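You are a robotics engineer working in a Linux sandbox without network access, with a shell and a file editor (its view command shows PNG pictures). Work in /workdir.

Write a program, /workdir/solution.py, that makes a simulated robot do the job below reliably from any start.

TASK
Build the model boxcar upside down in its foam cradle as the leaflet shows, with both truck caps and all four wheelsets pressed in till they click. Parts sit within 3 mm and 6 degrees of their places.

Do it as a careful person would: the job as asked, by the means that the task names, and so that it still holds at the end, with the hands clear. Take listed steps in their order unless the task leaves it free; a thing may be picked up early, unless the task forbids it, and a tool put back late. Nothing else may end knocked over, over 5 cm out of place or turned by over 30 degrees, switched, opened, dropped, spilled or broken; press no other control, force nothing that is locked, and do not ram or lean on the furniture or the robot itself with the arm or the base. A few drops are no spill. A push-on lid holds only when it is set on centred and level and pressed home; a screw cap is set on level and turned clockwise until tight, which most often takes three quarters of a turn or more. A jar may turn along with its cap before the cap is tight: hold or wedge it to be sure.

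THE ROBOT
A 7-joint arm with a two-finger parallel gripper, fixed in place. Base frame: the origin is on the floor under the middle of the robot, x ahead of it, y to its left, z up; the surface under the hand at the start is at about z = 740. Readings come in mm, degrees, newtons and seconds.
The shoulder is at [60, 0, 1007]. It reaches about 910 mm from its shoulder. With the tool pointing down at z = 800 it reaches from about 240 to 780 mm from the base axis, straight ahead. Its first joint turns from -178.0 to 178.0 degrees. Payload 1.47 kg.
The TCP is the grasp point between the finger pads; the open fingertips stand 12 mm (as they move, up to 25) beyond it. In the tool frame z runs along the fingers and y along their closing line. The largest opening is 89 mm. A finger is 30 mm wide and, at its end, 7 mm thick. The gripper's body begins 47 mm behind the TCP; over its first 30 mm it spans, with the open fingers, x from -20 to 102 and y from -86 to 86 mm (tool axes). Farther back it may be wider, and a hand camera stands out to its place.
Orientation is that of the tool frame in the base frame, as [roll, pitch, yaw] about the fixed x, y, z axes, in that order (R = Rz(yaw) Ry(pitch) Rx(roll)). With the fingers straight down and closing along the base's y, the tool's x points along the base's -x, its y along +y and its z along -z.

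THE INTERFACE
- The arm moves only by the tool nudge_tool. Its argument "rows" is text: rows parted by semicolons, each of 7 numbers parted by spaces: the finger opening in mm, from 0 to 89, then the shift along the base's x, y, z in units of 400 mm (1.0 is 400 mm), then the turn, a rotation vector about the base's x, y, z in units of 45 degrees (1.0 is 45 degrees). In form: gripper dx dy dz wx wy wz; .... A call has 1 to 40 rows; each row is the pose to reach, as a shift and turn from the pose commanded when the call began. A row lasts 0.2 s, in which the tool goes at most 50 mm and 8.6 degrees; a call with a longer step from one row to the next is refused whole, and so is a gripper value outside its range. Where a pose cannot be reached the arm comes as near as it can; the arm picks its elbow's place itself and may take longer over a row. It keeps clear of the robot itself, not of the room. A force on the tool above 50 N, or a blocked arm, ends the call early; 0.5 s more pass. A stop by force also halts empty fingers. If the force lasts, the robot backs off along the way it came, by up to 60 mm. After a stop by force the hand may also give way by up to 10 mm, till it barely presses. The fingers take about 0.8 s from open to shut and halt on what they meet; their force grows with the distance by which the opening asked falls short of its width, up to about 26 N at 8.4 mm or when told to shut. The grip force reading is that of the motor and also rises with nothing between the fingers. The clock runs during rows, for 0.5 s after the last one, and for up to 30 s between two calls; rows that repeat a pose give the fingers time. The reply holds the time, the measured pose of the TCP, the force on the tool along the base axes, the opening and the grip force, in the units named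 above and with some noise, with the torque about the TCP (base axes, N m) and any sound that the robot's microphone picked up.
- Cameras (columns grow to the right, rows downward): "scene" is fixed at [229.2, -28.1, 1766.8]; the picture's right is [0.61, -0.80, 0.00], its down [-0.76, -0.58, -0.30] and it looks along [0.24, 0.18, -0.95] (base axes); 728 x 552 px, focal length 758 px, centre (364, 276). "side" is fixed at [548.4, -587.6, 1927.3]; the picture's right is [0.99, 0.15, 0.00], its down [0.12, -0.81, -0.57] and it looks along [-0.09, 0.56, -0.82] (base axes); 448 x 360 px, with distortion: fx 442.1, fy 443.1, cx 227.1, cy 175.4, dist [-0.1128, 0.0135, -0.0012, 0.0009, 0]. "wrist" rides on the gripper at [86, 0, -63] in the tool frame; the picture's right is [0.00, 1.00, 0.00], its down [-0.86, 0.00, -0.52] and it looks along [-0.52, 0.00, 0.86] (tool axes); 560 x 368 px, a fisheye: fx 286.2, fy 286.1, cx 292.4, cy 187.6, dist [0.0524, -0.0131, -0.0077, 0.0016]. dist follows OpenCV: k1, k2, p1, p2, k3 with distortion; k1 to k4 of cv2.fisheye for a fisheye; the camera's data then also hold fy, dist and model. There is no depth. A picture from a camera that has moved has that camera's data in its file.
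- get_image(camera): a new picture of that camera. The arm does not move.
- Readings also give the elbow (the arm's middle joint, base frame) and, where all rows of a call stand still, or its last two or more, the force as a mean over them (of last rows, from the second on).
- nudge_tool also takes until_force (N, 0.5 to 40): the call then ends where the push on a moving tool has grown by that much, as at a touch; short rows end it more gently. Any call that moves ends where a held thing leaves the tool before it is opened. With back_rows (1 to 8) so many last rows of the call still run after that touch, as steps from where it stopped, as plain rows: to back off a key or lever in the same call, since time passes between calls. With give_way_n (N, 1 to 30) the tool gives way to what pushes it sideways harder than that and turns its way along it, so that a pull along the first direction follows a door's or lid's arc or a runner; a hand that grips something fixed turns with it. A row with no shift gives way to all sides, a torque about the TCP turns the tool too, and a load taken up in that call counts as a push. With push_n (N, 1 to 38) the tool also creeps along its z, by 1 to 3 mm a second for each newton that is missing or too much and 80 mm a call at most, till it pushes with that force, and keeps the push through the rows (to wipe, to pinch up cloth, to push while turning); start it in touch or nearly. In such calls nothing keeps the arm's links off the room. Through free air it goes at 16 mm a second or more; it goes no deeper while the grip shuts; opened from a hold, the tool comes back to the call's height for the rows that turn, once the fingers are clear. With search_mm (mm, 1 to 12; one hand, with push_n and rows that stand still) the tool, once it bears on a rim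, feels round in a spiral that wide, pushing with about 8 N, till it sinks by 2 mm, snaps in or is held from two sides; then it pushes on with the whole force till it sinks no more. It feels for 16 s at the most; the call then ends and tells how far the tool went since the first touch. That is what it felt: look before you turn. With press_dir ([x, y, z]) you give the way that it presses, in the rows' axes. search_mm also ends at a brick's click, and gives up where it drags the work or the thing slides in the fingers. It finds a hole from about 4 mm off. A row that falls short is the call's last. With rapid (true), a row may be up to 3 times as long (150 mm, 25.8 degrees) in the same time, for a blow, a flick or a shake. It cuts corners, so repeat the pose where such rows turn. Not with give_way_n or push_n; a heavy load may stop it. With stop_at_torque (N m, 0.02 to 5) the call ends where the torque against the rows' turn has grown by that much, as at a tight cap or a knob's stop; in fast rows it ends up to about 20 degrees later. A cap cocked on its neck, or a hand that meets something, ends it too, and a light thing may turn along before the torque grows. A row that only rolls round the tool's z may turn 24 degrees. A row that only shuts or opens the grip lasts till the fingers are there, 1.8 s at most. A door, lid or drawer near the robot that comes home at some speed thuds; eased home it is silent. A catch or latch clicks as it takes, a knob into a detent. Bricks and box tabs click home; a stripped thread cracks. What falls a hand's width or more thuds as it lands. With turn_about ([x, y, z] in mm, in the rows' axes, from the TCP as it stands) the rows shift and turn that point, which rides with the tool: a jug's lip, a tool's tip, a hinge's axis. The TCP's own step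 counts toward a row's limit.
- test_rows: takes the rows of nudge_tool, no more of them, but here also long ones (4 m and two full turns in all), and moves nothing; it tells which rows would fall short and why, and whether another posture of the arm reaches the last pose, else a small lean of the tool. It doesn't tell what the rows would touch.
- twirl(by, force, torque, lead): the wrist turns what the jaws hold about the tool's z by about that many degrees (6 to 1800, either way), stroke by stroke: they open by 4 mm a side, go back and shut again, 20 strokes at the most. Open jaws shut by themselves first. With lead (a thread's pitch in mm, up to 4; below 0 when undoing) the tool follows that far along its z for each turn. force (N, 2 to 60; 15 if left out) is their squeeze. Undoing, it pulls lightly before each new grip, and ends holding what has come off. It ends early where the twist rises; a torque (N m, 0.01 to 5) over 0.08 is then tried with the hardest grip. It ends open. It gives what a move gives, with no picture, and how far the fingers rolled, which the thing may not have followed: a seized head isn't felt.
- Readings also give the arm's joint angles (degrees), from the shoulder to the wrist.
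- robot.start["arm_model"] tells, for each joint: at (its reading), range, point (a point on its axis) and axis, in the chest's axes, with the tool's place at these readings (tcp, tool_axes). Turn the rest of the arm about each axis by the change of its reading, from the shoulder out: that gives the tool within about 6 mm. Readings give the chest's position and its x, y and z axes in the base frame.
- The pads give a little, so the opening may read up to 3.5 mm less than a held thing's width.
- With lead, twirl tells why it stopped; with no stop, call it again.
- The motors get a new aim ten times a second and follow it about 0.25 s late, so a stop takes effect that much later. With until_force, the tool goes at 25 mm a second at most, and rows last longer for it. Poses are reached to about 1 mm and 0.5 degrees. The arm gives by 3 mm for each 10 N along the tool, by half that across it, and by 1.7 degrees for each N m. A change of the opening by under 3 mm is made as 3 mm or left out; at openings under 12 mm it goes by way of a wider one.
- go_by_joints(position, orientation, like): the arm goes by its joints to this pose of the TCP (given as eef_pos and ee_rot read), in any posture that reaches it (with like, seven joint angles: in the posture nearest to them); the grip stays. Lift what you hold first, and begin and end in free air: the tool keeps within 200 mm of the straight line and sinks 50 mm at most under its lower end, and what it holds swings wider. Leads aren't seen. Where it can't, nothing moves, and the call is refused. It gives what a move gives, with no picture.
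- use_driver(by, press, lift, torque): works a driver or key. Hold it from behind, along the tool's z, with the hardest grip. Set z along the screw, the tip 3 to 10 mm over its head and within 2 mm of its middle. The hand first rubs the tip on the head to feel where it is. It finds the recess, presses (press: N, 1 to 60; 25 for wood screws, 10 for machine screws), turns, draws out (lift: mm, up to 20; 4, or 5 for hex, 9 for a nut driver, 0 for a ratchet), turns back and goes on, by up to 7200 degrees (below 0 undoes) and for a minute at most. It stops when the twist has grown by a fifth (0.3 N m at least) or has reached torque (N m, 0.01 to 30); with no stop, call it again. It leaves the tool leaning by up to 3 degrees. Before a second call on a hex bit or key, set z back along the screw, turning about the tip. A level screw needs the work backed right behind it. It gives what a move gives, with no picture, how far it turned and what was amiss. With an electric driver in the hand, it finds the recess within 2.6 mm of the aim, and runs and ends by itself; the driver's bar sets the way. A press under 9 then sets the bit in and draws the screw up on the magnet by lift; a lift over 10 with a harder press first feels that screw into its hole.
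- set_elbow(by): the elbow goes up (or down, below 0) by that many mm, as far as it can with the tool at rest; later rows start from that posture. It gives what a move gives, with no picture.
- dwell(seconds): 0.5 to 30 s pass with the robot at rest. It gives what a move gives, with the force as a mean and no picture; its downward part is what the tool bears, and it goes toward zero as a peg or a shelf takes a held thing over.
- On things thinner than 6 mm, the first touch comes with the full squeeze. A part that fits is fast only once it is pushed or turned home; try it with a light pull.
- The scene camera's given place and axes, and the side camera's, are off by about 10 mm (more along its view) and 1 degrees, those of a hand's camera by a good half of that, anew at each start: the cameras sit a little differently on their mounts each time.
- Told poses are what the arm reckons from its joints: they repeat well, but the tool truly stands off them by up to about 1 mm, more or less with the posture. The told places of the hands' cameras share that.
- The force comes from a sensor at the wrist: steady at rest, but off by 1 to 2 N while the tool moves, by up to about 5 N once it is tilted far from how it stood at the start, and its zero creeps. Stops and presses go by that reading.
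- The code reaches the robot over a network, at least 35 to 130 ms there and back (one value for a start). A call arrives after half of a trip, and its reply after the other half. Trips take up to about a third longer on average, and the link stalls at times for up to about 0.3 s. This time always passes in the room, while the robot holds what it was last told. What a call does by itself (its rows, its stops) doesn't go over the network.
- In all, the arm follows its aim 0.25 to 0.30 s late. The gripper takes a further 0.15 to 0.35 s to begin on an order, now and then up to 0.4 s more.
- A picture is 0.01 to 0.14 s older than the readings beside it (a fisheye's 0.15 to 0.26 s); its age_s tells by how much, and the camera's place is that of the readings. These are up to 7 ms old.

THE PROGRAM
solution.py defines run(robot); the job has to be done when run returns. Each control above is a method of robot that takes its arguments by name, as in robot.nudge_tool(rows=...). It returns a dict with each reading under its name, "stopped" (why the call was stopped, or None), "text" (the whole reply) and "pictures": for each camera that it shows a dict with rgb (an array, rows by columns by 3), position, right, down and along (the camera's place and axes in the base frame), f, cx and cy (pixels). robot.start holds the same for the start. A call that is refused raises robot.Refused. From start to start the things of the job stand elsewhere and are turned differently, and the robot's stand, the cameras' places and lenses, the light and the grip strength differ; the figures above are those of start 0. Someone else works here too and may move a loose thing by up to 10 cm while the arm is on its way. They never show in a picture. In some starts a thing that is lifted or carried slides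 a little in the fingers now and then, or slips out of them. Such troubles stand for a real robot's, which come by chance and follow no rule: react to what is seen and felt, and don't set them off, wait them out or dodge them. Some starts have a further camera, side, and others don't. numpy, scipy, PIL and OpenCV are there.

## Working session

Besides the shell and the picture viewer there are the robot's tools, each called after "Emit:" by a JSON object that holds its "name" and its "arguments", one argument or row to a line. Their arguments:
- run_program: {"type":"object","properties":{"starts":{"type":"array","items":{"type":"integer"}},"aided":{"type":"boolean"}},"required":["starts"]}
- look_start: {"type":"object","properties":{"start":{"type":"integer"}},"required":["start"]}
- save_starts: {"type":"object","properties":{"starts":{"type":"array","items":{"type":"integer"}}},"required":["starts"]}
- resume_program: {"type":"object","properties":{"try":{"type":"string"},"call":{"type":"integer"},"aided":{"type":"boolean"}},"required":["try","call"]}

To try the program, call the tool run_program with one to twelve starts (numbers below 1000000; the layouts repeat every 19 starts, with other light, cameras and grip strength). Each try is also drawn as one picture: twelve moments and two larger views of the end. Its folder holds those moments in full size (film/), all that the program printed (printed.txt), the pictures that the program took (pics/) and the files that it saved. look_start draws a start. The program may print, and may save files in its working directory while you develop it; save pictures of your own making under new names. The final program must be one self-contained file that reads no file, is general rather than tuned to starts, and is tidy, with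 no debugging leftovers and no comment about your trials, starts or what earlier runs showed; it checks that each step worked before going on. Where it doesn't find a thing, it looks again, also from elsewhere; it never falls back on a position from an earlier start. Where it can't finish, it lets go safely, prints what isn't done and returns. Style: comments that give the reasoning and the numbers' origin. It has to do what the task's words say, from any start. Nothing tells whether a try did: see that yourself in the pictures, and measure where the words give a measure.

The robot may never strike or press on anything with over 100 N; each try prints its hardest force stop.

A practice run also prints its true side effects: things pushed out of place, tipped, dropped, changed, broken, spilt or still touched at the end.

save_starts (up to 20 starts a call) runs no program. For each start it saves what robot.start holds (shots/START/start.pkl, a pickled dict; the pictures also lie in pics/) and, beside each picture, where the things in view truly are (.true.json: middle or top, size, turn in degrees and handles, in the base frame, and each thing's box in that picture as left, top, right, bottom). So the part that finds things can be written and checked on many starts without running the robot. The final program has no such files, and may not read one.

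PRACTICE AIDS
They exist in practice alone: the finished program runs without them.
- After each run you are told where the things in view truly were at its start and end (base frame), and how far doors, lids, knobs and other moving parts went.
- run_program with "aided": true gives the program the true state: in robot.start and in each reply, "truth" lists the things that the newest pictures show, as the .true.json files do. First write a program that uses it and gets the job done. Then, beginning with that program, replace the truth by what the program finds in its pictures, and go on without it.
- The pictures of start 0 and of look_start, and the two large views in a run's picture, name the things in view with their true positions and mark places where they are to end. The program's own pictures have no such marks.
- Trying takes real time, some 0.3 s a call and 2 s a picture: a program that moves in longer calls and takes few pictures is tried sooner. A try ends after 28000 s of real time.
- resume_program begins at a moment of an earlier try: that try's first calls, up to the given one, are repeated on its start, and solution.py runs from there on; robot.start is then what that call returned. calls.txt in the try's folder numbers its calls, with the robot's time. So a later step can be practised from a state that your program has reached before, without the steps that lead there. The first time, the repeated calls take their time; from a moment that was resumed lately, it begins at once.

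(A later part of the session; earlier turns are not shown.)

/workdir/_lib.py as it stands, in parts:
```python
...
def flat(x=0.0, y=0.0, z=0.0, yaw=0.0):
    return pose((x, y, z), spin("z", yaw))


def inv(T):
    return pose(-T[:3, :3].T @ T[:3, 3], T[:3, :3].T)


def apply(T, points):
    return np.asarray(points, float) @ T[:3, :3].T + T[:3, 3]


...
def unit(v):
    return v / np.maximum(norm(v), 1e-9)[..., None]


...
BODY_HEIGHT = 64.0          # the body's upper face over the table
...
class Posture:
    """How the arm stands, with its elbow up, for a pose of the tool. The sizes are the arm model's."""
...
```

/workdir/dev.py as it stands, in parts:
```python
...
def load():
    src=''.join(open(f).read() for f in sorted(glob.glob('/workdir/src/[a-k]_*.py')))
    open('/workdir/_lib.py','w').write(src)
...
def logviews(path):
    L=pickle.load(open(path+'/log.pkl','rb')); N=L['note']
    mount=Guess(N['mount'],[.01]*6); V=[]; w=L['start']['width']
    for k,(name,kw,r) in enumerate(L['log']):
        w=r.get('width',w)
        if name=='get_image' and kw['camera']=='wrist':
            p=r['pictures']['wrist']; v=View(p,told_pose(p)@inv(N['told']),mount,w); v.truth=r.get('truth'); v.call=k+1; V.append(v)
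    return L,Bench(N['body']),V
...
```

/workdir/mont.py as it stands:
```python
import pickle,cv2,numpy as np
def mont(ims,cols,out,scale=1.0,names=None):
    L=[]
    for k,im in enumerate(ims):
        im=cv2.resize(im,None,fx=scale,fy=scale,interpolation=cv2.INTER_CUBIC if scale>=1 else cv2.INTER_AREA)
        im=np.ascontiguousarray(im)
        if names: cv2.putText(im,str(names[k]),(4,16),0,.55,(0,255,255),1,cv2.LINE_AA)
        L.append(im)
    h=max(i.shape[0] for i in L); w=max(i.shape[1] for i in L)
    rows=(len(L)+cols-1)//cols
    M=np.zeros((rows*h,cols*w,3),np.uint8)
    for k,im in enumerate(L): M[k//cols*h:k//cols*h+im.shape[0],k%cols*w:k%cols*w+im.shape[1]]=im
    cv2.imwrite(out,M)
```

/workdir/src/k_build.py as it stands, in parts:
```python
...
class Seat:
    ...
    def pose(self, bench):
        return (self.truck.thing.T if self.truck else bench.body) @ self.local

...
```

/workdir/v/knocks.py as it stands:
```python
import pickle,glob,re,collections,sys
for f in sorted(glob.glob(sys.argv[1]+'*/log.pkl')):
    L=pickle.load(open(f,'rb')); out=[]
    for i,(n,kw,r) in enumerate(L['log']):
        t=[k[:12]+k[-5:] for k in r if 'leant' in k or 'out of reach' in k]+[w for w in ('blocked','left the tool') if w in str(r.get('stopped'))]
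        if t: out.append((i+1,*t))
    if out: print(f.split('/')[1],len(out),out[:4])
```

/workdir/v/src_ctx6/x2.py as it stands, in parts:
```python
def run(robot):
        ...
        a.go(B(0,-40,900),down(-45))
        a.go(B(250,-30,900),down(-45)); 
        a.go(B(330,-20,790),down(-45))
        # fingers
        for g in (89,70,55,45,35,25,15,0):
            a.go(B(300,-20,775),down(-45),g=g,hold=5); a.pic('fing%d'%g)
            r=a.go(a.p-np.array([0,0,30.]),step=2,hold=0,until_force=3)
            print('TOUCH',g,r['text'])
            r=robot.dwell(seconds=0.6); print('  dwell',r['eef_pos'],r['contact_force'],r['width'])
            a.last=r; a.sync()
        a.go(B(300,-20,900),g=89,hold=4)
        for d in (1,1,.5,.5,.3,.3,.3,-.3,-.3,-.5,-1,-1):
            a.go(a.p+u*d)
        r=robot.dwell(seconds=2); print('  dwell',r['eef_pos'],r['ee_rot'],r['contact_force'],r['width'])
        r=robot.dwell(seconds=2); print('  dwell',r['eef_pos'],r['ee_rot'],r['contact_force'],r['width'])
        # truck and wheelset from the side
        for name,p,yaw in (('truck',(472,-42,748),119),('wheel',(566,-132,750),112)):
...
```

```bash
cd /workdir && cat src/y8.py src/z_log.py src/l_main.py && sed -n 243,296p runs/023_start213/calls.txt | tr '\n' ';' ; cat t_pics.py
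```

```text
# dev: injects slips while carrying, and upsets parts on purpose
def HOOK(b):
    arm, pilot, picker = b.arm, b.pilot, b.picker
    rng = np.random.default_rng(int(abs(arm.robot.start['eef_pos'][0]) * 10))
    follow, take, done = arm.follow, picker.take, []
    def slipping(rows, **kw):
        if pilot.held and not kw and len(rows) > 6 and norm((rows[-1] - arm.aim)[:3, 3]) > 40 and picker.grasp.fits and arm.opening == 0 and done.count(pilot.held.kind) < 1 + (pilot.held.kind is WHEELSET) and rng.random() < 0.3:
            done.append(pilot.held.kind)
            i = int(rng.uniform(0.15, 1) * len(rows))
            if i > 4: follow(rows[:i - 4])
            some = rows[max(0, i - 4):i + 3]
            text = arm.rows(some[:-4]) if len(some) > 4 else ''
            arm.opening = min(89, arm.width + 14)
            text = '; '.join(x for x in (text, arm.rows(some[-4:] + [some[-1]] * 2)) if x)
            arm.note(arm.robot.nudge_tool(rows=text)); arm.aim = arm.tool; arm.rise(25); arm.jaws(0)
            return False
        return follow(rows, **kw)
    upset = [(CAP, 90), (COUPLER, 180), (TRUCK, 180), (CAP, 180), (COUPLER, 90), (TRUCK, 90), (WEIGHT, 90)]
    kind, lean = upset[rng.integers(len(upset))]; todo = [1]
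    def upsetting(thing, grasps):
        if thing.kind is kind and todo and take(thing, grasps):
            todo.clear(); print('UPSET', kind.name, lean)
            tool, _ = next(picker.spots()); pilot.travel(shifted(tool, 60 * UP))
            h = yaw_of(pose(turn=np.c_[cross(UP, Posture(tool).outward), -Posture(tool).outward, UP]))
            for turn, tilt in itertools.product((0, 180, 30, 210, -30, 150), (75, 68) if lean == 180 else (62,)):
                if pilot.travel(pose(tool[:3, 3] * [1, 1, 0] + (b.bench.level + (95 if lean == 180 else 45)) * UP, downward(h + turn) @ spin('y', tilt))): break
            arm.jaws(arm.width + 14); arm.go(arm.aim @ flat(z=-30)); arm.jaws(0); picker.holds()
            return False
        return False if thing.kind is kind and todo else take(thing, grasps)
    arm.follow, picker.take = slipping, upsetting


# ---- development only
import pickle, time, traceback
NOTE = {}; _LOG = []
np.set_printoptions(precision=2, suppress=True, linewidth=200, legacy='1.25')
class Logged:
    def __init__(self, robot):
        self.robot, self.start, self.Refused, self.log = robot, robot.start, robot.Refused, []
    def __getattr__(self, name):
        def call(**kw):
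            r = getattr(self.robot, name)(**kw)
            self.log.append((name, kw, r))
            return r
        return call
_out = open('dev.txt', 'w')
def dbg(*a):
    print(len(_LOG[0].log), *a, file=_out); _out.flush()
_run = run
def run(robot):
    r = Logged(robot); _LOG.append(r); t = time.process_time()
    try:
        _run(r)
    finally:
        print('cpu', round(time.process_time() - t), 'calls', len(r.log), 'pics', sum(n == 'get_image' for n, _, _ in r.log))
        pickle.dump(dict(start=r.start, log=r.log, note=NOTE), open('log.pkl', 'wb'))
def snap(pilot):
    NOTE.setdefault('states', []).append((len(pilot.arm.robot.log), [(t.kind.name, t.T, t.score, t.fitted) for t in pilot.bench.things]))
# ---------------------------------------------------------------- the job

def stand_clear(builder):
    """Lets go of what may still be in the hand, on the table if it can, and takes the hand away."""
    arm, pilot, bench = builder.arm, builder.pilot, builder.bench
    try:
        if builder.picker.holds():
            builder.picker.set_down()
    except Trouble:
        arm.feel((bench.level - arm.tool[2, 3]) * UP, TOUCH, 4)
        pilot.held = None
        arm.jaws(arm.width + 12)
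    if not pilot.look_at(bench.body[:3, 3], 280):
        arm.rise(40)


def run(robot):
    builder = None
    try:
        pilot, found = locate_body(Arm(robot))
        survey(pilot, found)
        builder = Builder(pilot)
        bench = pilot.bench; NOTE['body'] = bench.body; NOTE['mount'] = pilot.arm.mount.T; NOTE['told'] = pilot.arm.told_mount; NOTE['leaflet'] = bench.leaflet; snap(pilot); dbg('things', [(t.kind.name[:7], round(t.score, 2)) for t in bench.things]); HOOK(builder)
        builder.build()
    except (Trouble, robot.Refused) as trouble:
        print(f"Stopped: {trouble}.")
    undone = builder.unfinished() if builder else [str(seat) for seat in leaflet_steps()]
    print("Not done: " + ", ".join(undone) + "." if undone else "The boxcar is built.")
    if builder:
        stand_clear(builder)
243 493.9 s nudge_tool;244 498.1 s nudge_tool;245 500.3 s nudge_tool;246 502.0 s nudge_tool;247 503.3 s set_elbow;248 503.5 s test_rows;249 507.0 s nudge_tool;250 508.1 s set_elbow;251 508.2 s test_rows;252 511.6 s nudge_tool;253 514.5 s nudge_tool;254 515.7 s nudge_tool;255 517.8 s nudge_tool;256 518.3 s test_rows;257 526.3 s nudge_tool;258 530.9 s nudge_tool;259 532.2 s set_elbow;260 534.6 s set_elbow;261 535.0 s test_rows;262 542.8 s nudge_tool;263 543.9 s nudge_tool;264 545.5 s nudge_tool;265 546.8 s nudge_tool;266 548.7 s nudge_tool;267 549.6 s set_elbow;268 549.8 s test_rows;269 552.8 s nudge_tool;270 555.2 s nudge_tool;271 555.3 s get_image;272 559.8 s test_rows;273 562.4 s nudge_tool;274 562.6 s get_image;275 562.8 s test_rows;276 564.8 s nudge_tool;277 565.0 s get_image;278 565.1 s test_rows;279 569.0 s nudge_tool;280 569.1 s get_image;281 575.1 s set_elbow;282 575.2 s test_rows;283 576.9 s nudge_tool;284 577.0 s get_image;285 583.4 s nudge_tool;286 584.6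 s nudge_tool;287 589.0 s nudge_tool;288 590.9 s nudge_tool;289 592.5 s nudge_tool;290 592.8 s test_rows;291 597.2 s nudge_tool;292 600.2 s nudge_tool;293 601.9 s nudge_tool;294 603.8 s nudge_tool;295 604.1 s test_rows;296 605.3 s nudge_tool;from dev import *
from drops import sheet
L,b,V=logviews(sys.argv[1]); calls=eval(sys.argv[2]); ims=[]
for v in V:
    if v.call in calls:
        im=bgr(v,.7); cv2.putText(im,str(v.call),(3,22),0,.8,(0,0,255),2); ims.append(cv2.resize(im,None,fx=float(sys.argv[4]) if sys.argv[4:] else .75,fy=float(sys.argv[4]) if sys.argv[4:] else .75,interpolation=cv2.INTER_AREA))
cv2.imwrite('v/a.png',sheet(ims,int(sys.argv[3])))
```

```bash
cd /workdir && cat src/f_arm.py src/g_pilot.py
```

```text
# ---------------------------------------------------------------- the arm

class Trouble(Exception):
    """A step did not work; the text says why."""


def swing_and_heading(tool):
    """Splits the tool's turn into a heading, followed by a swing (a rotation vector) off the plumb."""
    axis = np.cross(-UP, tool[:3, 2])
    swing = unit(axis) * np.arctan2(norm(axis), -tool[2, 2])
    return swing, yaw_of(Rotation.from_rotvec(-swing).as_matrix() @ tool[:3, :3])


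def stride(start, end, step, wound=None):
    """Poses from start (left out) to end, turning the way that keeps the last joint in its range."""
    (swing0, heading0), (swing1, heading1) = swing_and_heading(start), swing_and_heading(end)
    wind0, wind1 = Posture(start).wind, Posture(end).wind
    if wound is not None:
        wind0 = wound + wrap(wind0 - wound)
    # Heading and wind add up to the arm's bearing, which changes by less than half a turn.
    turn = wrap(heading1 + wind1 - heading0 - wind0) + wind0 - wind1
    if abs(wrap(heading1 - heading0)) < 8:
        turn = wrap(heading1 - heading0)
    degrees = np.hypot(turn, np.degrees(norm(swing1 - swing0)))
    count = int(max(1, np.ceil(norm(end[:3, 3] - start[:3, 3]) / step), np.ceil(degrees / 7)))
    return [pose(start[:3, 3] + t * (end - start)[:3, 3],
                 Rotation.from_rotvec(swing0 + t * (swing1 - swing0)).as_matrix() @ downward(heading0 + t * turn))
            for t in np.arange(1, count + 1) / count]


class Arm:
    """Moves in absolute poses. The robot's rows count from the pose last commanded, the aim."""

    def __init__(self, robot):
        self.robot, self.heard = robot, []
        self.note(robot.start)
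        self.aim, self.opening = self.tool, min(89.0, self.width)
        self.told_mount = inv(self.tool) @ told_pose(robot.start["pictures"]["wrist"])
        self.mount = Guess(self.told_mount, [8, 8, 8, 0.6, 0.6, 0.6])

    def note(self, reply):
        self.tool = pose(reply["eef_pos"], Rotation.from_euler("xyz", reply["ee_rot"], degrees=True).as_matrix())
        self.width, self.stopped = reply["width"], reply["stopped"]
        self.wound, self.elbow = reply["joint angles"][6], np.array(reply["elbow"])
        self.heard += re.findall("snap|click|pop", str(reply.get("heard")))

    def rows(self, poses):
        rows, last = [], np.zeros(3)
        for T in poses:
            turn = Rotation.from_matrix(T[:3, :3] @ self.aim[:3, :3].T).as_rotvec(degrees=True)
            # Past half a turn the rotation vector has to run on, not flip over.
            last = min(turn, turn - 360 * unit(turn), key=lambda vector: norm(vector - last))
            values = (self.opening, *(T[:3, 3] - self.aim[:3, 3]) / 400, *last / 45)
            rows.append(" ".join(f"{value:.6f}" for value in values))
        return "; ".join(rows)

    def can_follow(self, poses):
        every = len(poses) // 40 + 1
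        return "would fall short" not in self.robot.test_rows(rows=self.rows(poses[::-every][::-1]))["text"]

    def follow(self, poses, **options):
        """Runs through the poses, a row each, and tells whether nothing ended that early."""
        for k in range(0, len(poses), 36):
            some = poses[k:k + 36]
            self.note(self.robot.nudge_tool(rows=self.rows(some), **options))
            start, self.aim = self.aim, some[-1]
            miss = untwist(inv(self.aim) @ self.tool)
            if "on the row's line" in str(self.stopped):
                # Such moves are straight, and the aim stays on their line, as far along as the tool got.
                way = unit((self.aim - start)[:3, 3])
                self.aim = shifted(self.aim, way * (way @ (self.tool - self.aim)[:3, 3]))
                return False
            if self.stopped or norm(miss[:3]) > 4 or norm(miss[3:]) > 3:
                self.aim = self.tool
                return False
        return True

    def go(self, goal, step=30, rest=1, **options):
        return self.follow(stride(self.aim, goal, step, self.wound) + [goal] * rest, **options)

    def rise(self, height, step=15):
        return self.go(shifted(self.aim, height * UP), step)

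    def feel(self, shift, force, step=1.0):
        """Shifts by this much at most, and tells whether it met that force on the way."""
        self.go(shifted(self.aim, shift), step, rest=0, until_force=force)
        return bool(self.stopped)

    def push(self, force, **options):
        """Pushes along the fingers with this force. The aim sinks meanwhile, by the arm's give."""
        self.note(self.robot.nudge_tool(rows=self.rows([self.aim] * 4), push_n=force, **options))

    def ease_off(self, height):
        """Rises from a push, and takes the aim afresh from where the arm then is."""
        self.note(self.robot.nudge_tool(rows=self.rows([shifted(self.aim, k * UP) for k in np.linspace(2, height, 8)]
                                                       + [shifted(self.aim, height * UP)] * 2)))
        self.aim = self.tool

    def jaws(self, opening):
        self.opening = float(np.clip(opening, 0, 89))
        return self.follow([self.aim] * 3)

    def look(self):
        picture = self.robot.get_image(camera="wrist")["pictures"]["wrist"]
        return View(picture, told_pose(picture) @ inv(self.told_mount), self.mount, self.width)


# ---------------------------------------------------------------- ways over the bench

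class Thing:
    """A part of the kit where it was last seen. It is askew unless it stands upright on the table.

    It is sure once pictures from several sides have told how it lies; not sure (False) once there
    is reason for doubt; and neither (None) while it has just been seen from above.
    """

    def __init__(self, kind, T, score=1.0, fitted=False):
        self.kind, self.T, self.score, self.fitted = kind, T, score, fitted
        self.askew, self.sure = False, None

    def middle(self):
        return apply(self.T, self.kind.middle)

    def blocks(self):
        return placed(self.T, blocks_of(self.kind.shape))

    def overlaps(self, other):
        """Whether the two can't both be there. Parts may lie on the holder."""
        if (self.kind is HOLDER) != (other.kind is HOLDER):
            return False
        twins = self.kind is other.kind and norm(self.middle() - other.middle()) < 10
        return twins or clearance(self.blocks(), other.blocks()) < -3


class Bench:
    """What is known of the workplace."""

    def __init__(self, body):
        self.set_body(body)
        self.leaflet = None
        self.things = []

    def set_body(self, body):
        # The wall is on the far side from the robot.
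        if apply(inv(body), SHOULDER)[1] > 0:
            body = body @ flat(yaw=180)
        self.body, self.frame = body, body @ flat(z=-BODY_HEIGHT)
        self.level = self.frame[2, 3]
        xs, ys = (np.arange(low + 5, high, 15.0) for low, high in zip(TABLE_LOW, TABLE_HIGH))
        self.cells = apply(self.frame, grid_of(xs, ys))
        self.unseen = np.ones(self.cells.shape[:2])

    def leaflet_blocks(self):
        if self.leaflet is None:  # till it is measured, all the room behind the cradle is its own
            return leaflet_blocks(self.frame @ flat(y=45), spare=120)
        return leaflet_blocks(self.leaflet)

    def fixed_blocks(self):
        return np.vstack([placed(self.frame, np.vstack([[TABLE_TOP], CRADLE, FURNITURE])), self.leaflet_blocks()])

    def blocks(self, without=()):
        return np.vstack([self.fixed_blocks()] + [t.blocks() for t in self.things if t not in without])

    def loose(self, kind):
        return [thing for thing in self.things if thing.kind is kind and not thing.fitted]

    def forget(self, thing):
        self.things = [other for other in self.things if other is not thing]

    def over_table(self, points, margin=0.0):
        xy = apply(inv(self.frame), points)[..., :2]
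        return (xy > TABLE_LOW + margin).all(-1) & (xy < TABLE_HIGH - margin).all(-1)


def least(values, floor):
    """The least of the values, or None as soon as one is under the floor."""
    result = np.inf
    for value in values:
        if value < floor:
            return None
        result = min(result, value)
    return result


class Pilot:
    """Takes the hand, and what it holds, from place to place without touching anything."""

    def __init__(self, arm, bench):
        self.arm, self.bench = arm, bench
        self.held, self.in_hand = None, None  # the thing, and its pose in the tool's frame

    def gap(self, posture, opening, obstacles):
        moving = posture.blocks(opening)
        if self.held:
            moving = np.vstack([moving, placed(posture.tool @ self.in_hand, blocks_of(self.held.kind.shape))])
        return clearance(moving, obstacles)

    def ways(self, start, goal):
        """Lists of corners, straight over or by way of the bench's front, the best first."""
        def raised(T, height):
            return shifted(T, max(0.0, self.bench.level + height - T[2, 3]) * UP)

        def plumb(T):
            """The tool swung upright under the wrist."""
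            return pose((T[:3, 3] - 247 * T[:3, 2]) * [1, 1, 0] + T[2, 3] * UP, downward(swing_and_heading(T)[1]))

        def in_front(T, height, y, upright):
            """Two corners: forward from T, as it is or swinging upright, and from there to the height."""
            x, _, z = apply(inv(self.bench.frame), T[:3, 3])
            return [pose(apply(self.bench.frame, (np.clip(x, -250, 250), y, level)), turned[:3, :3])
                    for level, turned in ((z, plumb(T) if upright else T), (height, plumb(T)))]

        def cost(corners):
            # A part is carried low, so that it has not far to fall.
            places = np.array([T[:3, 3] for T in [start] + corners])
            heights = (places[1:, 2] + places[:-1, 2]) / 2 - self.bench.level
            return norm(np.diff(places, axis=0)) @ (heights - 45 if self.held else np.ones(len(heights)))

        ways = []
        # With the TCP 72 mm up, the fingertips and a held part pass over all that lies on the table.
        for height in (72, 90, 110, 135, 170, 220):
            first, last = raised(start, height), raised(goal, height)
            ways += [[first, last, goal], [first, plumb(first), plumb(last), last, goal]]
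            for y, upright in itertools.product((-85, -140), (True, False)):
                leave, enter = in_front(first, height, y, upright), in_front(last, height, y, upright)[::-1]
                ways += [[first, *between, last, goal] for between in (enter, leave, leave + enter)]
        return sorted(ways, key=cost)

    def route(self, goal, opening):
        """The rows of the best way that is clear and in reach, or None."""
        arm, obstacles = self.arm, self.bench.blocks(without=[self.held])
        ends = Posture(arm.aim), Posture(goal)
        tight = min(12.0, *(self.gap(posture, opening, obstacles) - 1 for posture in ends))
        refused = 0
        for corners in self.ways(arm.aim, goal):
            rows = []
            for a, b in zip([arm.aim] + corners, corners):
                if np.allclose(a, b, atol=1e-3):
                    continue
                wound = None if rows else arm.wound
                # The hand turns only with 12 mm to spare; it enters and leaves a tight spot straight and slowly.
                turns = norm(untwist(inv(a) @ b)[3:]) > 8
                gap = least((self.gap(posture, opening, obstacles) if posture.sound or not ends[0].sound else -99
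                             for posture in map(Posture, stride(a, b, 10, wound))), 12 if turns else tight)
                if gap is None:
                    break
                rows += stride(a, b, 32 if gap >= 12 else 14, wound) + [b]  # the repeat keeps the corner from being cut
            else:
                if not rows or arm.can_follow(rows):
                    return rows + [goal]
                refused += 1
                if refused == 3:
                    break
        return None

    def travel(self, goal, opening=None):
        """Goes there by a clear way, if there is one, and tells whether it arrived."""
        arm = self.arm
        for _ in range(3):
            self.raise_elbow()
            rows = self.route(goal, arm.width if opening is None else min(opening, arm.width))
            if rows is None:
                return False
            if opening is not None and opening < arm.opening:
                arm.jaws(opening)
            if arm.follow(rows):
                if opening is not None and opening != arm.opening:
                    arm.jaws(opening)
                return True
            # The robot tells of a lost part up to a call late, which is no reason to stay.
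            if self.held or "left the tool" not in str(arm.stopped):
                break
        return False

    def raise_elbow(self):
        """The arm lets its elbow drift sideways, but ways are planned for an elbow that is up."""
        if abs(cross(UP, Posture(self.arm.tool).outward) @ (self.arm.elbow - SHOULDER)) > 45:
            self.arm.note(self.arm.robot.set_elbow(by=100))

    def leave_shelving(self):
        """The hand may start among the shelves, behind their front post. It swings out round that."""
        poses = [self.arm.aim]
        while True:
            x, y, _ = apply(inv(self.bench.frame), poses[-1][:3, 3])
            if x > -250:
                break
            way = cross(Posture(poses[-1]).outward, UP) if y > -150 and x < -320 else self.bench.frame[:3, 0]
            poses.append(shifted(poses[-1], 15 * way))
        self.arm.follow(poses[1:])

    def viewpoints(self, point, distance, heading=None, side=UP):
        """Poses that show this point, best first: from that side, with the camera towards that heading."""
        camera = self.arm.mount.T[:3, 3]
        wish = swing_and_heading(self.arm.aim)[1] if heading is None else heading
        outward = np.cross(unit((point - SHOULDER) * [1, 1, 0]), UP)
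        options = []
        for turn, pitch, lean in itertools.product(range(0, 360, 30), (0, 20), (0, 15, 30)):
            axes = Rotation.from_rotvec(lean * outward, degrees=True).as_matrix()
            axes = axes @ downward(wish + turn) @ spin("y", pitch)
            for aside in (0,) if side is UP else (0, -25, 25):
                # The fingers leave the picture free from -6 to 43 degrees off the tool's z.
                sight = axes @ spin("x", aside) @ spin("y", -20) @ UP
                slant = np.degrees(np.arccos(min(1, -sight @ side)))
                cost = slant + 0.3 * lean + abs(wrap(turn)) * (0.05 if heading is None else 0.5)
                options.append((cost, pose(point - distance * sight - axes @ camera, axes)))
        obstacles = self.bench.blocks(without=[self.held])
        for _, T in sorted(options, key=lambda option: option[0]):
            posture = Posture(T)
            if posture.sound and abs(posture.wind) < 135 and self.gap(posture, 89, obstacles) > 20:
                yield T

    def look_at(self, point, distance, heading=None, side=UP):
        """A picture of this point from about so far away, or None where the hand can't get to see it."""
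        for T in itertools.islice(self.viewpoints(point, distance, heading, side), 4):
            if self.travel(T, 89):
                return self.arm.look()
        return None
```

```bash
cd /workdir && cat > t_log.py <<'E'
from dev import *
import pickle
L=pickle.load(open(sys.argv[1]+'/log.pkl','rb')); F=L['note']['body']@flat(z=-BODY_HEIGHT)
for i in eval(sys.argv[2]):
    n,kw,r=L['log'][i-1]
    if n in('test_rows',): 
        print(i,n,r['text'][:110].replace('\n',' ')); continue
    if n=='get_image': print(i,n); continue
    T=pose(r['eef_pos'],Rotation.from_euler('xyz',r['ee_rot'],degrees=True).as_matrix()); P=Posture(T)
    print(i,n[:5],{k:(v if k!='rows' else v.count(';')+1) for k,v in kw.items()},'at',apply(inv(F),T[:3,3]).round(),'tilt %.0f'%np.degrees(np.arccos(-T[2,2])),'w',r['width'],'F',np.round(r['contact_force']),'el',apply(inv(F),np.array(r['elbow'])).round(),'J',np.round(r['joint angles']).astype(int).tolist(),(r['stopped'] or '')[:90],r.get('heard') or '')
E
python t_log.py runs/023_start213 "range(244,308)"
```

```text
244 nudge {'rows': 18, 'until_force': 2.0} at [ 207. -185.   29.] tilt 0 w 60.0 F [1. 0. 0.] el [ -95. -338.  507.] J [31, 28, -36, 123, 27, 37, -55]  
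245 nudge {'rows': 3} at [ 207. -185.   29.] tilt 0 w 47.9 F [0. 0. 0.] el [ -95. -338.  507.] J [31, 28, -36, 123, 27, 37, -55]  
246 nudge {'rows': 5} at [ 207. -185.   58.] tilt 0 w 47.9 F [ 0.  0. -0.] el [-103. -355.  519.] J [33, 24, -39, 123, 23, 40, -52]  
247 set_e {'by': 100} at [ 207. -185.   58.] tilt 0 w 47.9 F [ 1.  0. -0.] el [ -88. -372.  525.] J [22, 21, -28, 124, 15, 39, -47]  
248 test_rows every row is in reach
249 nudge {'rows': 14} at [210.   1.  88.] tilt 0 w 47.9 F [ 0.  0. -0.] el [ -77. -286.  455.] J [28, 42, -26, 85, 20, 58, -5]  
250 set_e {'by': 100} at [209.   1.  88.] tilt 0 w 47.9 F [ 0.  0. -0.] el [ -63. -297.  460.] J [22, 40, -18, 86, 14, 57, -1]  
251 test_rows every row is in reach
252 nudge {'rows': 14} at [210.   1.  76.] tilt 51 w 47.9 F [1. 1. 0.] el [  64. -366.  400.] J [-18, 54, 16, 74, 38, 73, -105]  
253 nudge {'rows': 9} at [210.   1.  46.] tilt 62 w 61.9 F [0. 1. 0.] el [  91. -376.  352.] J [-24, 64, 22, 68, 39, 78, -126]  
254 nudge {'rows': 3} at [210.   1.  70.] tilt 62 w 61.9 F [ 0.  1. -0.] el [  87. -380.  366.] J [-24, 61, 22, 69, 39, 78, -124]  
255 nudge {'rows': 3} at [210.   1.  70.] tilt 62 w 0.0 F [0. 0. 0.] el [  87. -380.  366.] J [-24, 61, 22, 69, 39, 78, -124]  
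256 test_rows every row is in reach
257 nudge {'rows': 36} at [ 210. -139.   72.] tilt 34 w 0.0 F [1. 0. 0.] el [-159. -299.  488.] J [54, 35, -48, 117, -14, 41, 104]  
258 nudge {'rows': 21} at [210. -27.  78.] tilt 61 w 0.0 F [ 1.  1. -0.] el [-191. -218.  364.] J [58, 64, -49, 82, -17, 66, 114] stopped in row 17: the arm was blocked (hand on something outside); the commanded pose is  crash, thud
259 set_e {'by': 100} at [210. -27.  79.] tilt 61 w 0.0 F [ 1.  0. -0.] el [-133. -234.  400.] J [42, 54, -25, 81, -40, 73, 126]  
260 set_e {'by': 100} at [209. -27.  78.] tilt 61 w 0.0 F [ 1.  0. -0.] el [-112. -241.  405.] J [36, 52, -15, 80, -48, 77, 130]  
261 test_rows every row is in reach
262 nudge {'rows': 36} at [210.   1.  45.] tilt 62 w 0.0 F [1. 1. 0.] el [-128. -256.  436.] J [40, 46, -20, 101, -72, 49, 136]  
263 nudge {'rows': 2} at [210.   1.  45.] tilt 62 w 0.0 F [1. 1. 0.] el [-129. -256.  436.] J [40, 46, -20, 101, -72, 49, 136]  
264 nudge {'rows': 3} at [210.   1.  45.] tilt 62 w 14.1 F [0. 1. 0.] el [-129. -256.  436.] J [40, 46, -20, 101, -72, 49, 136]  
265 nudge {'rows': 3} at [184.   4.  59.] tilt 62 w 14.1 F [ 0.  1. -0.] el [-139. -264.  448.] J [43, 43, -19, 103, -70, 52, 136]  
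266 nudge {'rows': 3} at [184.   4.  59.] tilt 62 w 0.0 F [ 0.  1. -0.] el [-139. -264.  448.] J [43, 43, -19, 103, -70, 52, 136]  
267 set_e {'by': 100} at [184.   4.  59.] tilt 62 w 0.0 F [0. 1. 0.] el [-139. -264.  448.] J [43, 43, -19, 103, -70, 52, 136]  
268 test_rows every row is in reach
269 nudge {'rows': 12} at [125.   7. 165.] tilt 20 w 0.0 F [0. 1. 0.] el [-109. -356.  522.] J [24, 21, -3, 103, -23, 52, 87]  
270 nudge {'rows': 3} at [125.   6. 164.] tilt 20 w 88.9 F [1. 0. 0.] el [-109. -356.  522.] J [24, 21, -3, 103, -23, 52, 87]  
271 get_image
272 test_rows every row is in reach
273 nudge {'rows': 10} at [ 327. -116.  101.] tilt 0 w 88.9 F [ 0.  0. -0.] el [  -1. -355.  468.] J [-3, 38, -6, 86, 4, 57, 72]  
274 get_image
275 test_rows every row is in reach
276 nudge {'rows': 7} at [357. -14. 106.] tilt 15 w 88.9 F [0. 0. 0.] el [  10. -331.  437.] J [-2, 45, -1, 76, -2, 44, 51]  
277 get_image
278 test_rows every row is in reach
279 nudge {'rows': 16} at [ 317. -112.   88.] tilt 20 w 88.9 F [1. 1. 0.] el [  32. -450.  482.] J [-39, 35, 33, 105, -4, 32, -48]  
280 get_image
281 set_e {'by': 100} at [ 318. -112.   88.] tilt 20 w 88.9 F [1. 1. 0.] el [  21. -433.  488.] J [-32, 33, 25, 105, 4, 32, -54]  
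282 test_rows every row is in reach
283 nudge {'rows': 5} at [368. -72.  77.] tilt 0 w 88.9 F [ 1.  0. -0.] el [  55. -350.  399.] J [-14, 54, 13, 62, -11, 65, -44]  
284 get_image
285 nudge {'rows': 3} at [369. -71.  77.] tilt 0 w 15.6 F [1. 0. 0.] el [  55. -350.  398.] J [-14, 54, 13, 62, -11, 65, -44]  
286 nudge {'rows': 3} at [369. -73.  57.] tilt 0 w 15.6 F [1. 0. 0.] el [  57. -350.  394.] J [-14, 55, 13, 63, -12, 63, -44]  
287 nudge {'rows': 18, 'until_force': 2.0} at [369. -72.  32.] tilt 0 w 15.6 F [ 1.  0. -0.] el [  61. -346.  382.] J [-14, 57, 12, 64, -12, 60, -44]  
288 nudge {'rows': 3} at [369. -72.  32.] tilt 0 w 4.2 F [1. 0. 0.] el [  61. -346.  382.] J [-14, 57, 12, 64, -12, 60, -44]  
289 nudge {'rows': 5} at [369. -72.  62.] tilt 0 w 4.2 F [ 1.  0. -0.] el [  57. -349.  393.] J [-14, 55, 13, 63, -11, 63, -44]  
290 test_rows every row is in reach
291 nudge {'rows': 19} at [266.  -7.  41.] tilt 0 w 4.2 F [ 1.  0. -0.] el [  -5. -303.  422.] J [6, 48, -3, 77, 3, 55, 49]  
292 nudge {'rows': 16, 'until_force': 2.0} at [266.  -7.  32.] tilt 0 w 4.2 F [1. 0. 0.] el [  -3. -301.  418.] J [6, 49, -3, 77, 3, 54, 49] stopped in row 12: the force on the tool changed by as much as was asked; the commanded po 
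293 nudge {'rows': 3} at [266.  -7.  32.] tilt 0 w 16.0 F [ 1.  0. -0.] el [  -3. -301.  418.] J [6, 49, -3, 77, 3, 54, 49]  
294 nudge {'rows': 6} at [265.  -7.  77.] tilt 0 w 16.0 F [ 1.  0. -0.] el [  -9. -309.  435.] J [6, 46, -3, 76, 3, 59, 49]  
295 test_rows every row is in reach
296 nudge {'rows': 3} at [270. -29.  73.] tilt 0 w 16.0 F [ 1.  0. -0.] el [ -10. -319.  446.] J [5, 43, -4, 81, 3, 56, 48]  
297 nudge {'rows': 3} at [270. -29.  73.] tilt 0 w 88.9 F [ 1.  0. -0.] el [ -11. -319.  446.] J [5, 43, -4, 81, 3, 56, 48]  
298 get_image
299 nudge {'rows': 3} at [270. -29.  73.] tilt 0 w 60.0 F [0. 0. 0.] el [ -11. -319.  446.] J [5, 43, -4, 81, 3, 56, 48]  
300 nudge {'rows': 3} at [269. -30.  54.] tilt 0 w 60.0 F [ 1.  0. -0.] el [  -7. -316.  440.] J [5, 44, -4, 82, 3, 54, 47]  
301 nudge {'rows': 18, 'until_force': 2.0} at [269. -30.  28.] tilt 0 w 60.0 F [ 1.  0. -0.] el [  -3. -310.  429.] J [5, 47, -3, 82, 3, 51, 47]  
302 nudge {'rows': 3} at [269. -30.  29.] tilt 0 w 47.9 F [1. 0. 0.] el [  -3. -310.  430.] J [4, 47, -3, 82, 3, 51, 47]  
303 nudge {'rows': 5} at [269. -29.  59.] tilt 0 w 47.9 F [ 0.  0. -0.] el [  -9. -316.  441.] J [5, 44, -4, 82, 3, 54, 47]  
304 test_rows every row is in reach
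305 nudge {'rows': 36} at [-80. -85. 127.] tilt 0 w 47.9 F [ 1.  0. -0.] el [-160. -449.  561.] J [-1, -1, 34, 136, 1, 45, -103]  
306 nudge {'rows': 5} at [-80.  -0. 126.] tilt 0 w 47.9 F [ 0.  0. -0.] el [-106. -386.  536.] J [4, 16, 33, 117, -12, 50, -92]  
307 nudge {'rows': 2} at [-80.  -0. 126.] tilt 0 w 47.9 F [ 0.  0. -0.] el [-106. -386.  536.] J [4, 16, 33, 117, -12, 50, -92]  
```

```bash
cd /workdir && python t_pics.py runs/023_start213 "[236,241,271,274,277,280,284,298,308]" 3
```

```text
(no output)
```

```bash
cd /workdir && cat src/e_room.py src/a_geom.py; cat t_route.py; python v/knocks.py runs/023 | cut -c1-250
```

```text
# ---------------------------------------------------------------- clearance
# A block is a box in space, as four rows: its middle and its three half edges.

def block(x0, x1, y0, y1, z0, z1):
    low, high = np.array([x0, y0, z0], float), np.array([x1, y1, z1], float)
    return np.vstack([(low + high) / 2, np.diag(abs(high - low) / 2)])


def placed(T, blocks):
    moved = np.reshape(blocks, (-1, 4, 3)) @ T[:3, :3].T
    moved[:, 0] += T[:3, 3]
    return moved


def bounds(solid):
    return block(*np.c_[solid.corners.min(0), solid.corners.max(0)].ravel())


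@functools.lru_cache(None)
def blocks_of(shape):
    return np.array([bounds(solid) for solid in shape.solids])


def parting(a, b, axes):
    """The widest gap between blocks a and b along any of these axes; below 0 where they overlap."""
    def along(rows):
        return abs(axes @ np.swapaxes(rows, -1, -2)).sum(-1)

    gaps = along(a[..., :1, :] - b[..., :1, :]) - along(a[..., 1:, :]) - along(b[..., 1:, :])
    return np.where(norm(axes) > 0.5, gaps, -np.inf).max(-1)


def clearance(moving, standing, enough=25.0):
    """The least gap between two sets of blocks, by the separating axis test."""
    near = parting(moving[:, None], standing[None], unit(standing[None, :, 1:])) < enough
    if not near.any():
        return enough
    a, b = (blocks[k] for blocks, k in zip((moving, standing), np.nonzero(near)))
    A, B = unit(a[:, 1:]), unit(b[:, 1:])
    across = np.cross(A[:, :, None], B[:, None]).reshape(-1, 9, 3)
    across = unit(across) * (norm(across) > 1e-3)[..., None]
    return min(enough, parting(a, b, np.concatenate([A, B, across], axis=1)).min())


@functools.lru_cache(256)
def finger_blocks(opening):
    tip, y = tip_length(opening), opening / 2
    return np.array([block(-15, 15, s * y, s * (y + thick), tip - top, tip - foot)
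                     for s in SIDES for foot, top, thick in FINGER])


SHOULDER = np.array([60.0, 0.0, 1007.0])


class Posture:
    """How the arm stands, with its elbow up, for a pose of the tool. The sizes are the arm model's."""

    UPPER_ARM, FOREARM = 297.7, 351.2  # from axis to axis
    # The palm, the camera, the last joint and the wrist's bend; measured from afar, with 4 mm to spare.
    HAND = np.array([block(-24, 24, -58, 58, -77, -45), block(-44, 44, -61, 61, -150, -77),
                     block(0, 105, -24, 24, -100, -45), block(-52, 52, -52, 52, -300, -150)])
    WRIST = block(-50, 70, -55, 55, -50, 55)
    LINK = block(-48, 48, -108, 55, -330, 48)  # the forearm bows out to the right

    def __init__(self, tool):
        self.tool, along = tool, tool[:3, 2]
        # The wrist bends about an axis 247 mm up the tool and 76 mm off it, towards the forearm.
        centre = foot = tool[:3, 3] - 247 * along
        for _ in range(4):
            ray = centre - SHOULDER
            span, outward = norm(ray), unit(ray * [1, 1, 0])
            cosine = (self.FOREARM**2 + span**2 - self.UPPER_ARM**2) / (2 * self.FOREARM * span)
            # The forearm's axis runs 12.75 degrees steeper than the line from the elbow to the wrist.
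            slope = np.arccos(min(cosine, 1)) + np.radians(12.75) - np.arcsin(ray[2] / span)
            forearm = outward * np.cos(slope) - UP * np.sin(slope)
            offset = unit(forearm - along * (forearm @ along))
            centre = foot - 76 * offset
        self.centre, self.outward, self.forearm, self.offset = centre, outward, forearm, offset
        self.left = cross(offset, along)
        self.wind = np.degrees(np.arctan2(-offset @ tool[:3, 1], offset @ tool[:3, 0]))  # the last joint
        # The arm spans 649 mm when straight. A wrist that is nearly straight or rolled over may flip,
        # which would swing the forearm about.
        self.sound = (150 < span < 636 and forearm @ along < np.cos(np.radians(15))
                      and self.left @ cross(UP, outward) > 0)

    def blocks(self, opening):
        wrist = pose(self.centre, np.c_[self.offset, self.left, -self.tool[:3, 2]])
        link = pose(self.centre, np.c_[cross(self.left, self.forearm), self.left, self.forearm])
        return np.vstack([placed(self.tool, np.vstack([finger_blocks(opening), self.HAND])),
                          placed(wrist, self.WRIST), placed(link, self.LINK)])


# The cradle is fixed to the bench, so the furniture is known once the body has been found. The
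# bench's frame lies on the table under the body's middle, with x along the body to the right and
# y towards the wall. Each block has about 5 mm to spare.
TABLE_LOW, TABLE_HIGH = np.array([-395.0, -214.0]), np.array([430.0, 207.0])
CRADLE = np.array([block(-126, 126, -40, 40, 0, 29), block(-115, 115, -29, 29, 0, BODY_HEIGHT)]
                  + [block(s * POST - 4, s * POST + 4, -4, 4, 0, BODY_HEIGHT + POST_HEIGHT) for s in SIDES])
FURNITURE = np.array([
    block(-900, 1200, 202, 400, -700, 1200),  # wall
    block(-900, -410, -215, 400, -700, 1200),  # shelving on the left
    block(429, 700, -43, 2, 0, 90), block(429, 700, 28, 75, 0, 118),  # bridge piers on the right
    block(440, 700, -120, -70, 0, 66), block(478, 700, -214, -120, 0, 90),  # abutment, signal
    block(490, 1200, -70, 207, 0, 330)])  # the next kit with its leaflet
TABLE_TOP = block(-410, 1200, -214, 207, -60, -3)  # sunk by 3 mm, as fingertips may come right down

# The leaflet leans back by 18 degrees. Its frame lies on the middle of its foot, with z up the sheet.
LEAFLET_LEAN = pose(turn=spin("x", -18))
LEAFLET_WIDTH, LEAFLET_HEIGHT = 420.0, 305.0


def leaflet_blocks(foot, spare=4.0):
    """The sheet, and its prop behind it as four steps."""
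    x = LEAFLET_WIDTH / 2 + spare
    prop = [block(-x, x, 23 * k + 25, 140, 0, 72 * k + 72) for k in range(4)]
    return np.vstack([placed(foot @ LEAFLET_LEAN, block(-x, x, -3, 30, 0, LEAFLET_HEIGHT + 4)), placed(foot, prop)])


import copy
import functools
import itertools
import re

import cv2
import numpy as np
from scipy.spatial import ConvexHull
from scipy.spatial.transform import Rotation


# ---------------------------------------------------------------- poses
# A pose is a 4 x 4 matrix, in mm. Angles are in degrees.

UP = np.array([0.0, 0.0, 1.0])


def pose(place=(0, 0, 0), turn=None):
    T = np.eye(4)
    T[:3, 3] = place
    if turn is not None:
        T[:3, :3] = turn
    return T


def spin(axis, degrees):
    return Rotation.from_euler(axis, degrees, degrees=True).as_matrix()


def flat(x=0.0, y=0.0, z=0.0, yaw=0.0):
    return pose((x, y, z), spin("z", yaw))


def inv(T):
    return pose(-T[:3, :3].T @ T[:3, 3], T[:3, :3].T)


def apply(T, points):
    return np.asarray(points, float) @ T[:3, :3].T + T[:3, 3]


def shifted(T, by):
    return pose(T[:3, 3] + by, T[:3, :3])


def twist(six):
    """The pose for a shift and a rotation vector."""
    return pose(six[:3], Rotation.from_rotvec(six[3:], degrees=True).as_matrix())


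def twists(sixes):
    T = np.tile(np.eye(4), (len(sixes), 1, 1))
    T[:, :3, :3], T[:, :3, 3] = Rotation.from_rotvec(sixes[:, 3:], degrees=True).as_matrix(), sixes[:, :3]
    return T


def untwist(T):
    return np.r_[T[:3, 3], Rotation.from_matrix(T[:3, :3]).as_rotvec(degrees=True)]


def yaw_of(T):
    return np.degrees(np.arctan2(T[1, 0], T[0, 0]))


def lean_of(T):
    """The angle between a pose's z axis and the vertical."""
    return np.degrees(np.arccos(np.clip(T[2, 2], -1, 1)))


def wrap(angle, period=360.0):
    return (angle + period / 2) % period - period / 2


def norm(v):
    return np.linalg.norm(v, axis=-1)


def unit(v):
    return v / np.maximum(norm(v), 1e-9)[..., None]


def cross(a, b):
    return np.array([a[1] * b[2] - a[2] * b[1], a[2] * b[0] - a[0] * b[2], a[0] * b[1] - a[1] * b[0]])


def tipping(start, end, about=np.zeros(3)):
    """The least turn about a point that takes one direction to another."""
    axis = cross(start, end)
    turn = Rotation.from_rotvec(unit(axis) * np.arctan2(norm(axis), start @ end)).as_matrix()
    return pose(about - turn @ about, turn)


def downward(heading):
    """The tool's axes with the fingers straight down and the camera towards this heading."""
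    return spin("z", heading) @ np.diag([1.0, -1.0, -1.0])


from dev import *
import _lib
_lib.dbg=print
K={k.name:k for k in KINDS}
class FakeArm:
    def __init__(s,r,N):
        s.tool=s.aim=pose(r['eef_pos'],Rotation.from_euler('xyz',r['ee_rot'],degrees=True).as_matrix()); s.wound=r['joint angles'][6]; s.width=r['width']; s.mount=Guess(N['mount'],[.01]*6)
    def can_follow(s,rows): return True
def world(run,call=None):
    L=pickle.load(open(run+'/log.pkl','rb')); N=L['note']; call=call or len(L['log'])
    b=Bench(N['body']); b.leaflet=N['leaflet']
    b.things=[Thing(K[n],T,s,f) for n,T,s,f in [s for s in N['states'] if s[0]<=call][-1][1]]
    r=[r for _,_,r in L['log'][:call] if 'eef_pos' in r][-1]
    return Pilot(FakeArm(r,N),b)
if __name__=='__main__':
    p=world('runs/022_start204'); b=p.bench; th=b.loose(WEIGHT)[0]
    print(untwist(inv(b.frame)@th.T),untwist(inv(b.frame)@b.leaflet))
    for c,g,o in ranked_grasps(th,b):
        hover=g.tool(th.T)@flat(z=-HOVER); print(round(c),g,o,untwist(inv(b.frame)@hover)[:3],swing_and_heading(hover),p.gap(Posture(hover),o,b.blocks()),room_for(g.tool(th.T),o,b.blocks([th])),Posture(hover).wind)
        print([ (h,round(p.gap(Posture(shifted(hover,h*UP)),o,b.blocks()),1),Posture(shifted(hover,h*UP)).sound) for h in (0,20,40,80,120,160)])
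        print(p.route(hover,o) is not None)
    p=world('runs/022_start203'); b=p.bench
    for th in b.loose(COUPLER):
        print(untwist(inv(b.frame)@th.T))
        for c,g,o in ranked_grasps(th,b): print(round(c),g,o,room_for(g.tool(th.T),o,b.blocks([th])))
        print(len(list(itertools.islice(drags(th,b),4))))
023_start203 86 [(29, 'out of reachm can'), (33, 'out of reachm can'), (94, 'out of reachm can'), (98, 'out of reachm can')]
023_start204 5 [(66, 'out of reachm can'), (169, 'out of reachm can'), (243, 'out of reachm can'), (250, 'out of reachm can')]
023_start212 27 [(1, 'out of reachm can'), (12, 'out of reachm can'), (19, 'out of reachm can'), (23, 'out of reachm can')]
023_start213 51 [(1, 'out of reachm can'), (18, 'out of reachm can'), (31, 'out of reachm can'), (35, 'out of reachm can')]
023_start214 40 [(29, 'out of reachm can'), (33, 'out of reachm can'), (359, 'out of reachm can'), (531, 'left the tool')]
023_start215 13 [(24, 'out of reachm can'), (28, 'out of reachm can'), (32, 'out of reachm can'), (53, 'the wrist le 58 N', 'blocked')]
```

View /workdir/v/a.png

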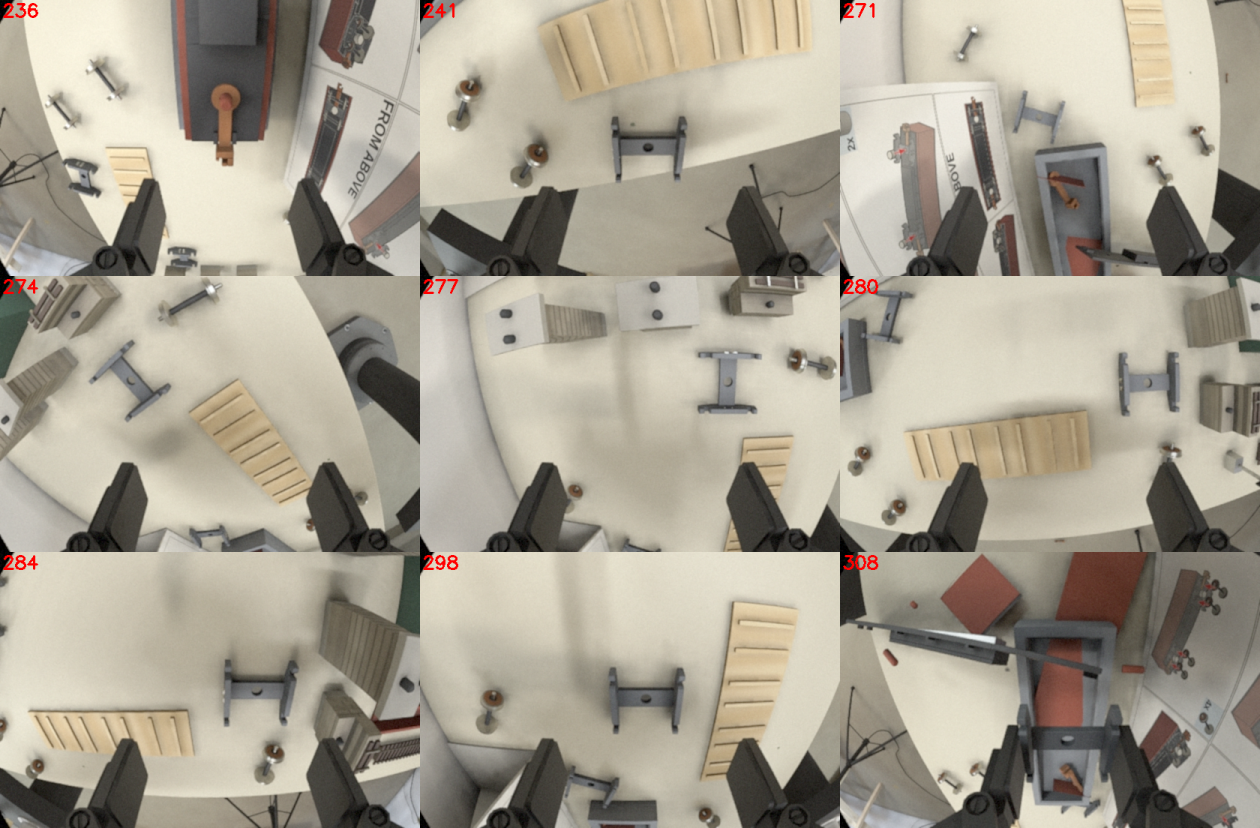

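```bash
cd /workdir && cat > t_fk.py <<'E'
from dev import *
import pickle
def fk(start,q):
    m=start['arm_model']; 
    T=np.eye(4); pts=[];axs=[]
    C=pose(start['chest position'],np.array(start['chest axes']).T)
    J=m['joints'] if 'joints' in m else m
    for j,a in zip(J,q):
        p=np.array(j['point'],float); ax=np.array(j['axis'],float)
        pts.append(apply(C@T,p)); axs.append((C@T)[:3,:3]@ax)
        R=Rotation.from_rotvec(unit(ax)*(a-j['at']),degrees=True).as_matrix()
        T=T@pose(p-R@p,R)
    return np.array(pts),np.array(axs),C@T
if __name__=='__main__':
    L=pickle.load(open(sys.argv[1]+'/log.pkl','rb')); F=L['note']['body']@flat(z=-BODY_HEIGHT)
    if len(sys.argv)<3: print(L['start']['arm_model']); print(BODY_HEIGHT); sys.exit()
    for i in eval(sys.argv[2]):
        n,kw,r=L['log'][i-1]
        if 'eef_pos' not in r: continue
        T=pose(r['eef_pos'],Rotation.from_euler('xyz',r['ee_rot'],degrees=True).as_matrix()); P=Posture(T)
        pts,axs,_=fk(L['start'],r['joint angles'])
        print(i,'tcp',apply(inv(F),T[:3,3]).round(),'true wrist',apply(inv(F),pts[5]).round(),'model',apply(inv(F),P.centre).round(),'wind',round(P.wind),r['joint angles'][6],P.sound)
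E
python t_fk.py runs/023_start213
```

```text
{'at': [67.62, -48.37, -43.62, 116.33, -31.67, 101.01, -151.4], 'range': [[-175.0, 175.0], [-116.0, 118.0], [-175.0, 175.0], [-3.0, 181.0], [-175.0, 175.0], [-95.0, 178.0], [-175.0, 175.0]], 'point': [[60.0, 0.0, 0.0], [60.0, 0.0, 0.0], [-23.4, -202.5, 194.6], [19.7, -193.0, 223.0], [323.4, -73.9, 353.0], [323.4, -73.9, 353.0], [390.1, -37.5, 255.9]], 'axis': [[0.0, 0.0, 1.0], [-0.9247, 0.3808, 0.0], [-0.2846, -0.6912, 0.6643], [-0.4948, 0.6994, 0.5157], [0.8621, 0.4696, 0.1903], [-0.4784, 0.8781, 0.0002], [-0.0007, -0.0001, -1.0]], 'slides': [False, False, False, False, False, False, False], 'tcp': [390.0, -37.5, 106.1], 'tool_axes': [[-1.0, 0.0003, 0.0007], [0.0003, 1.0, -0.0001], [-0.0007, -0.0001, -1.0]]}
64.0
```

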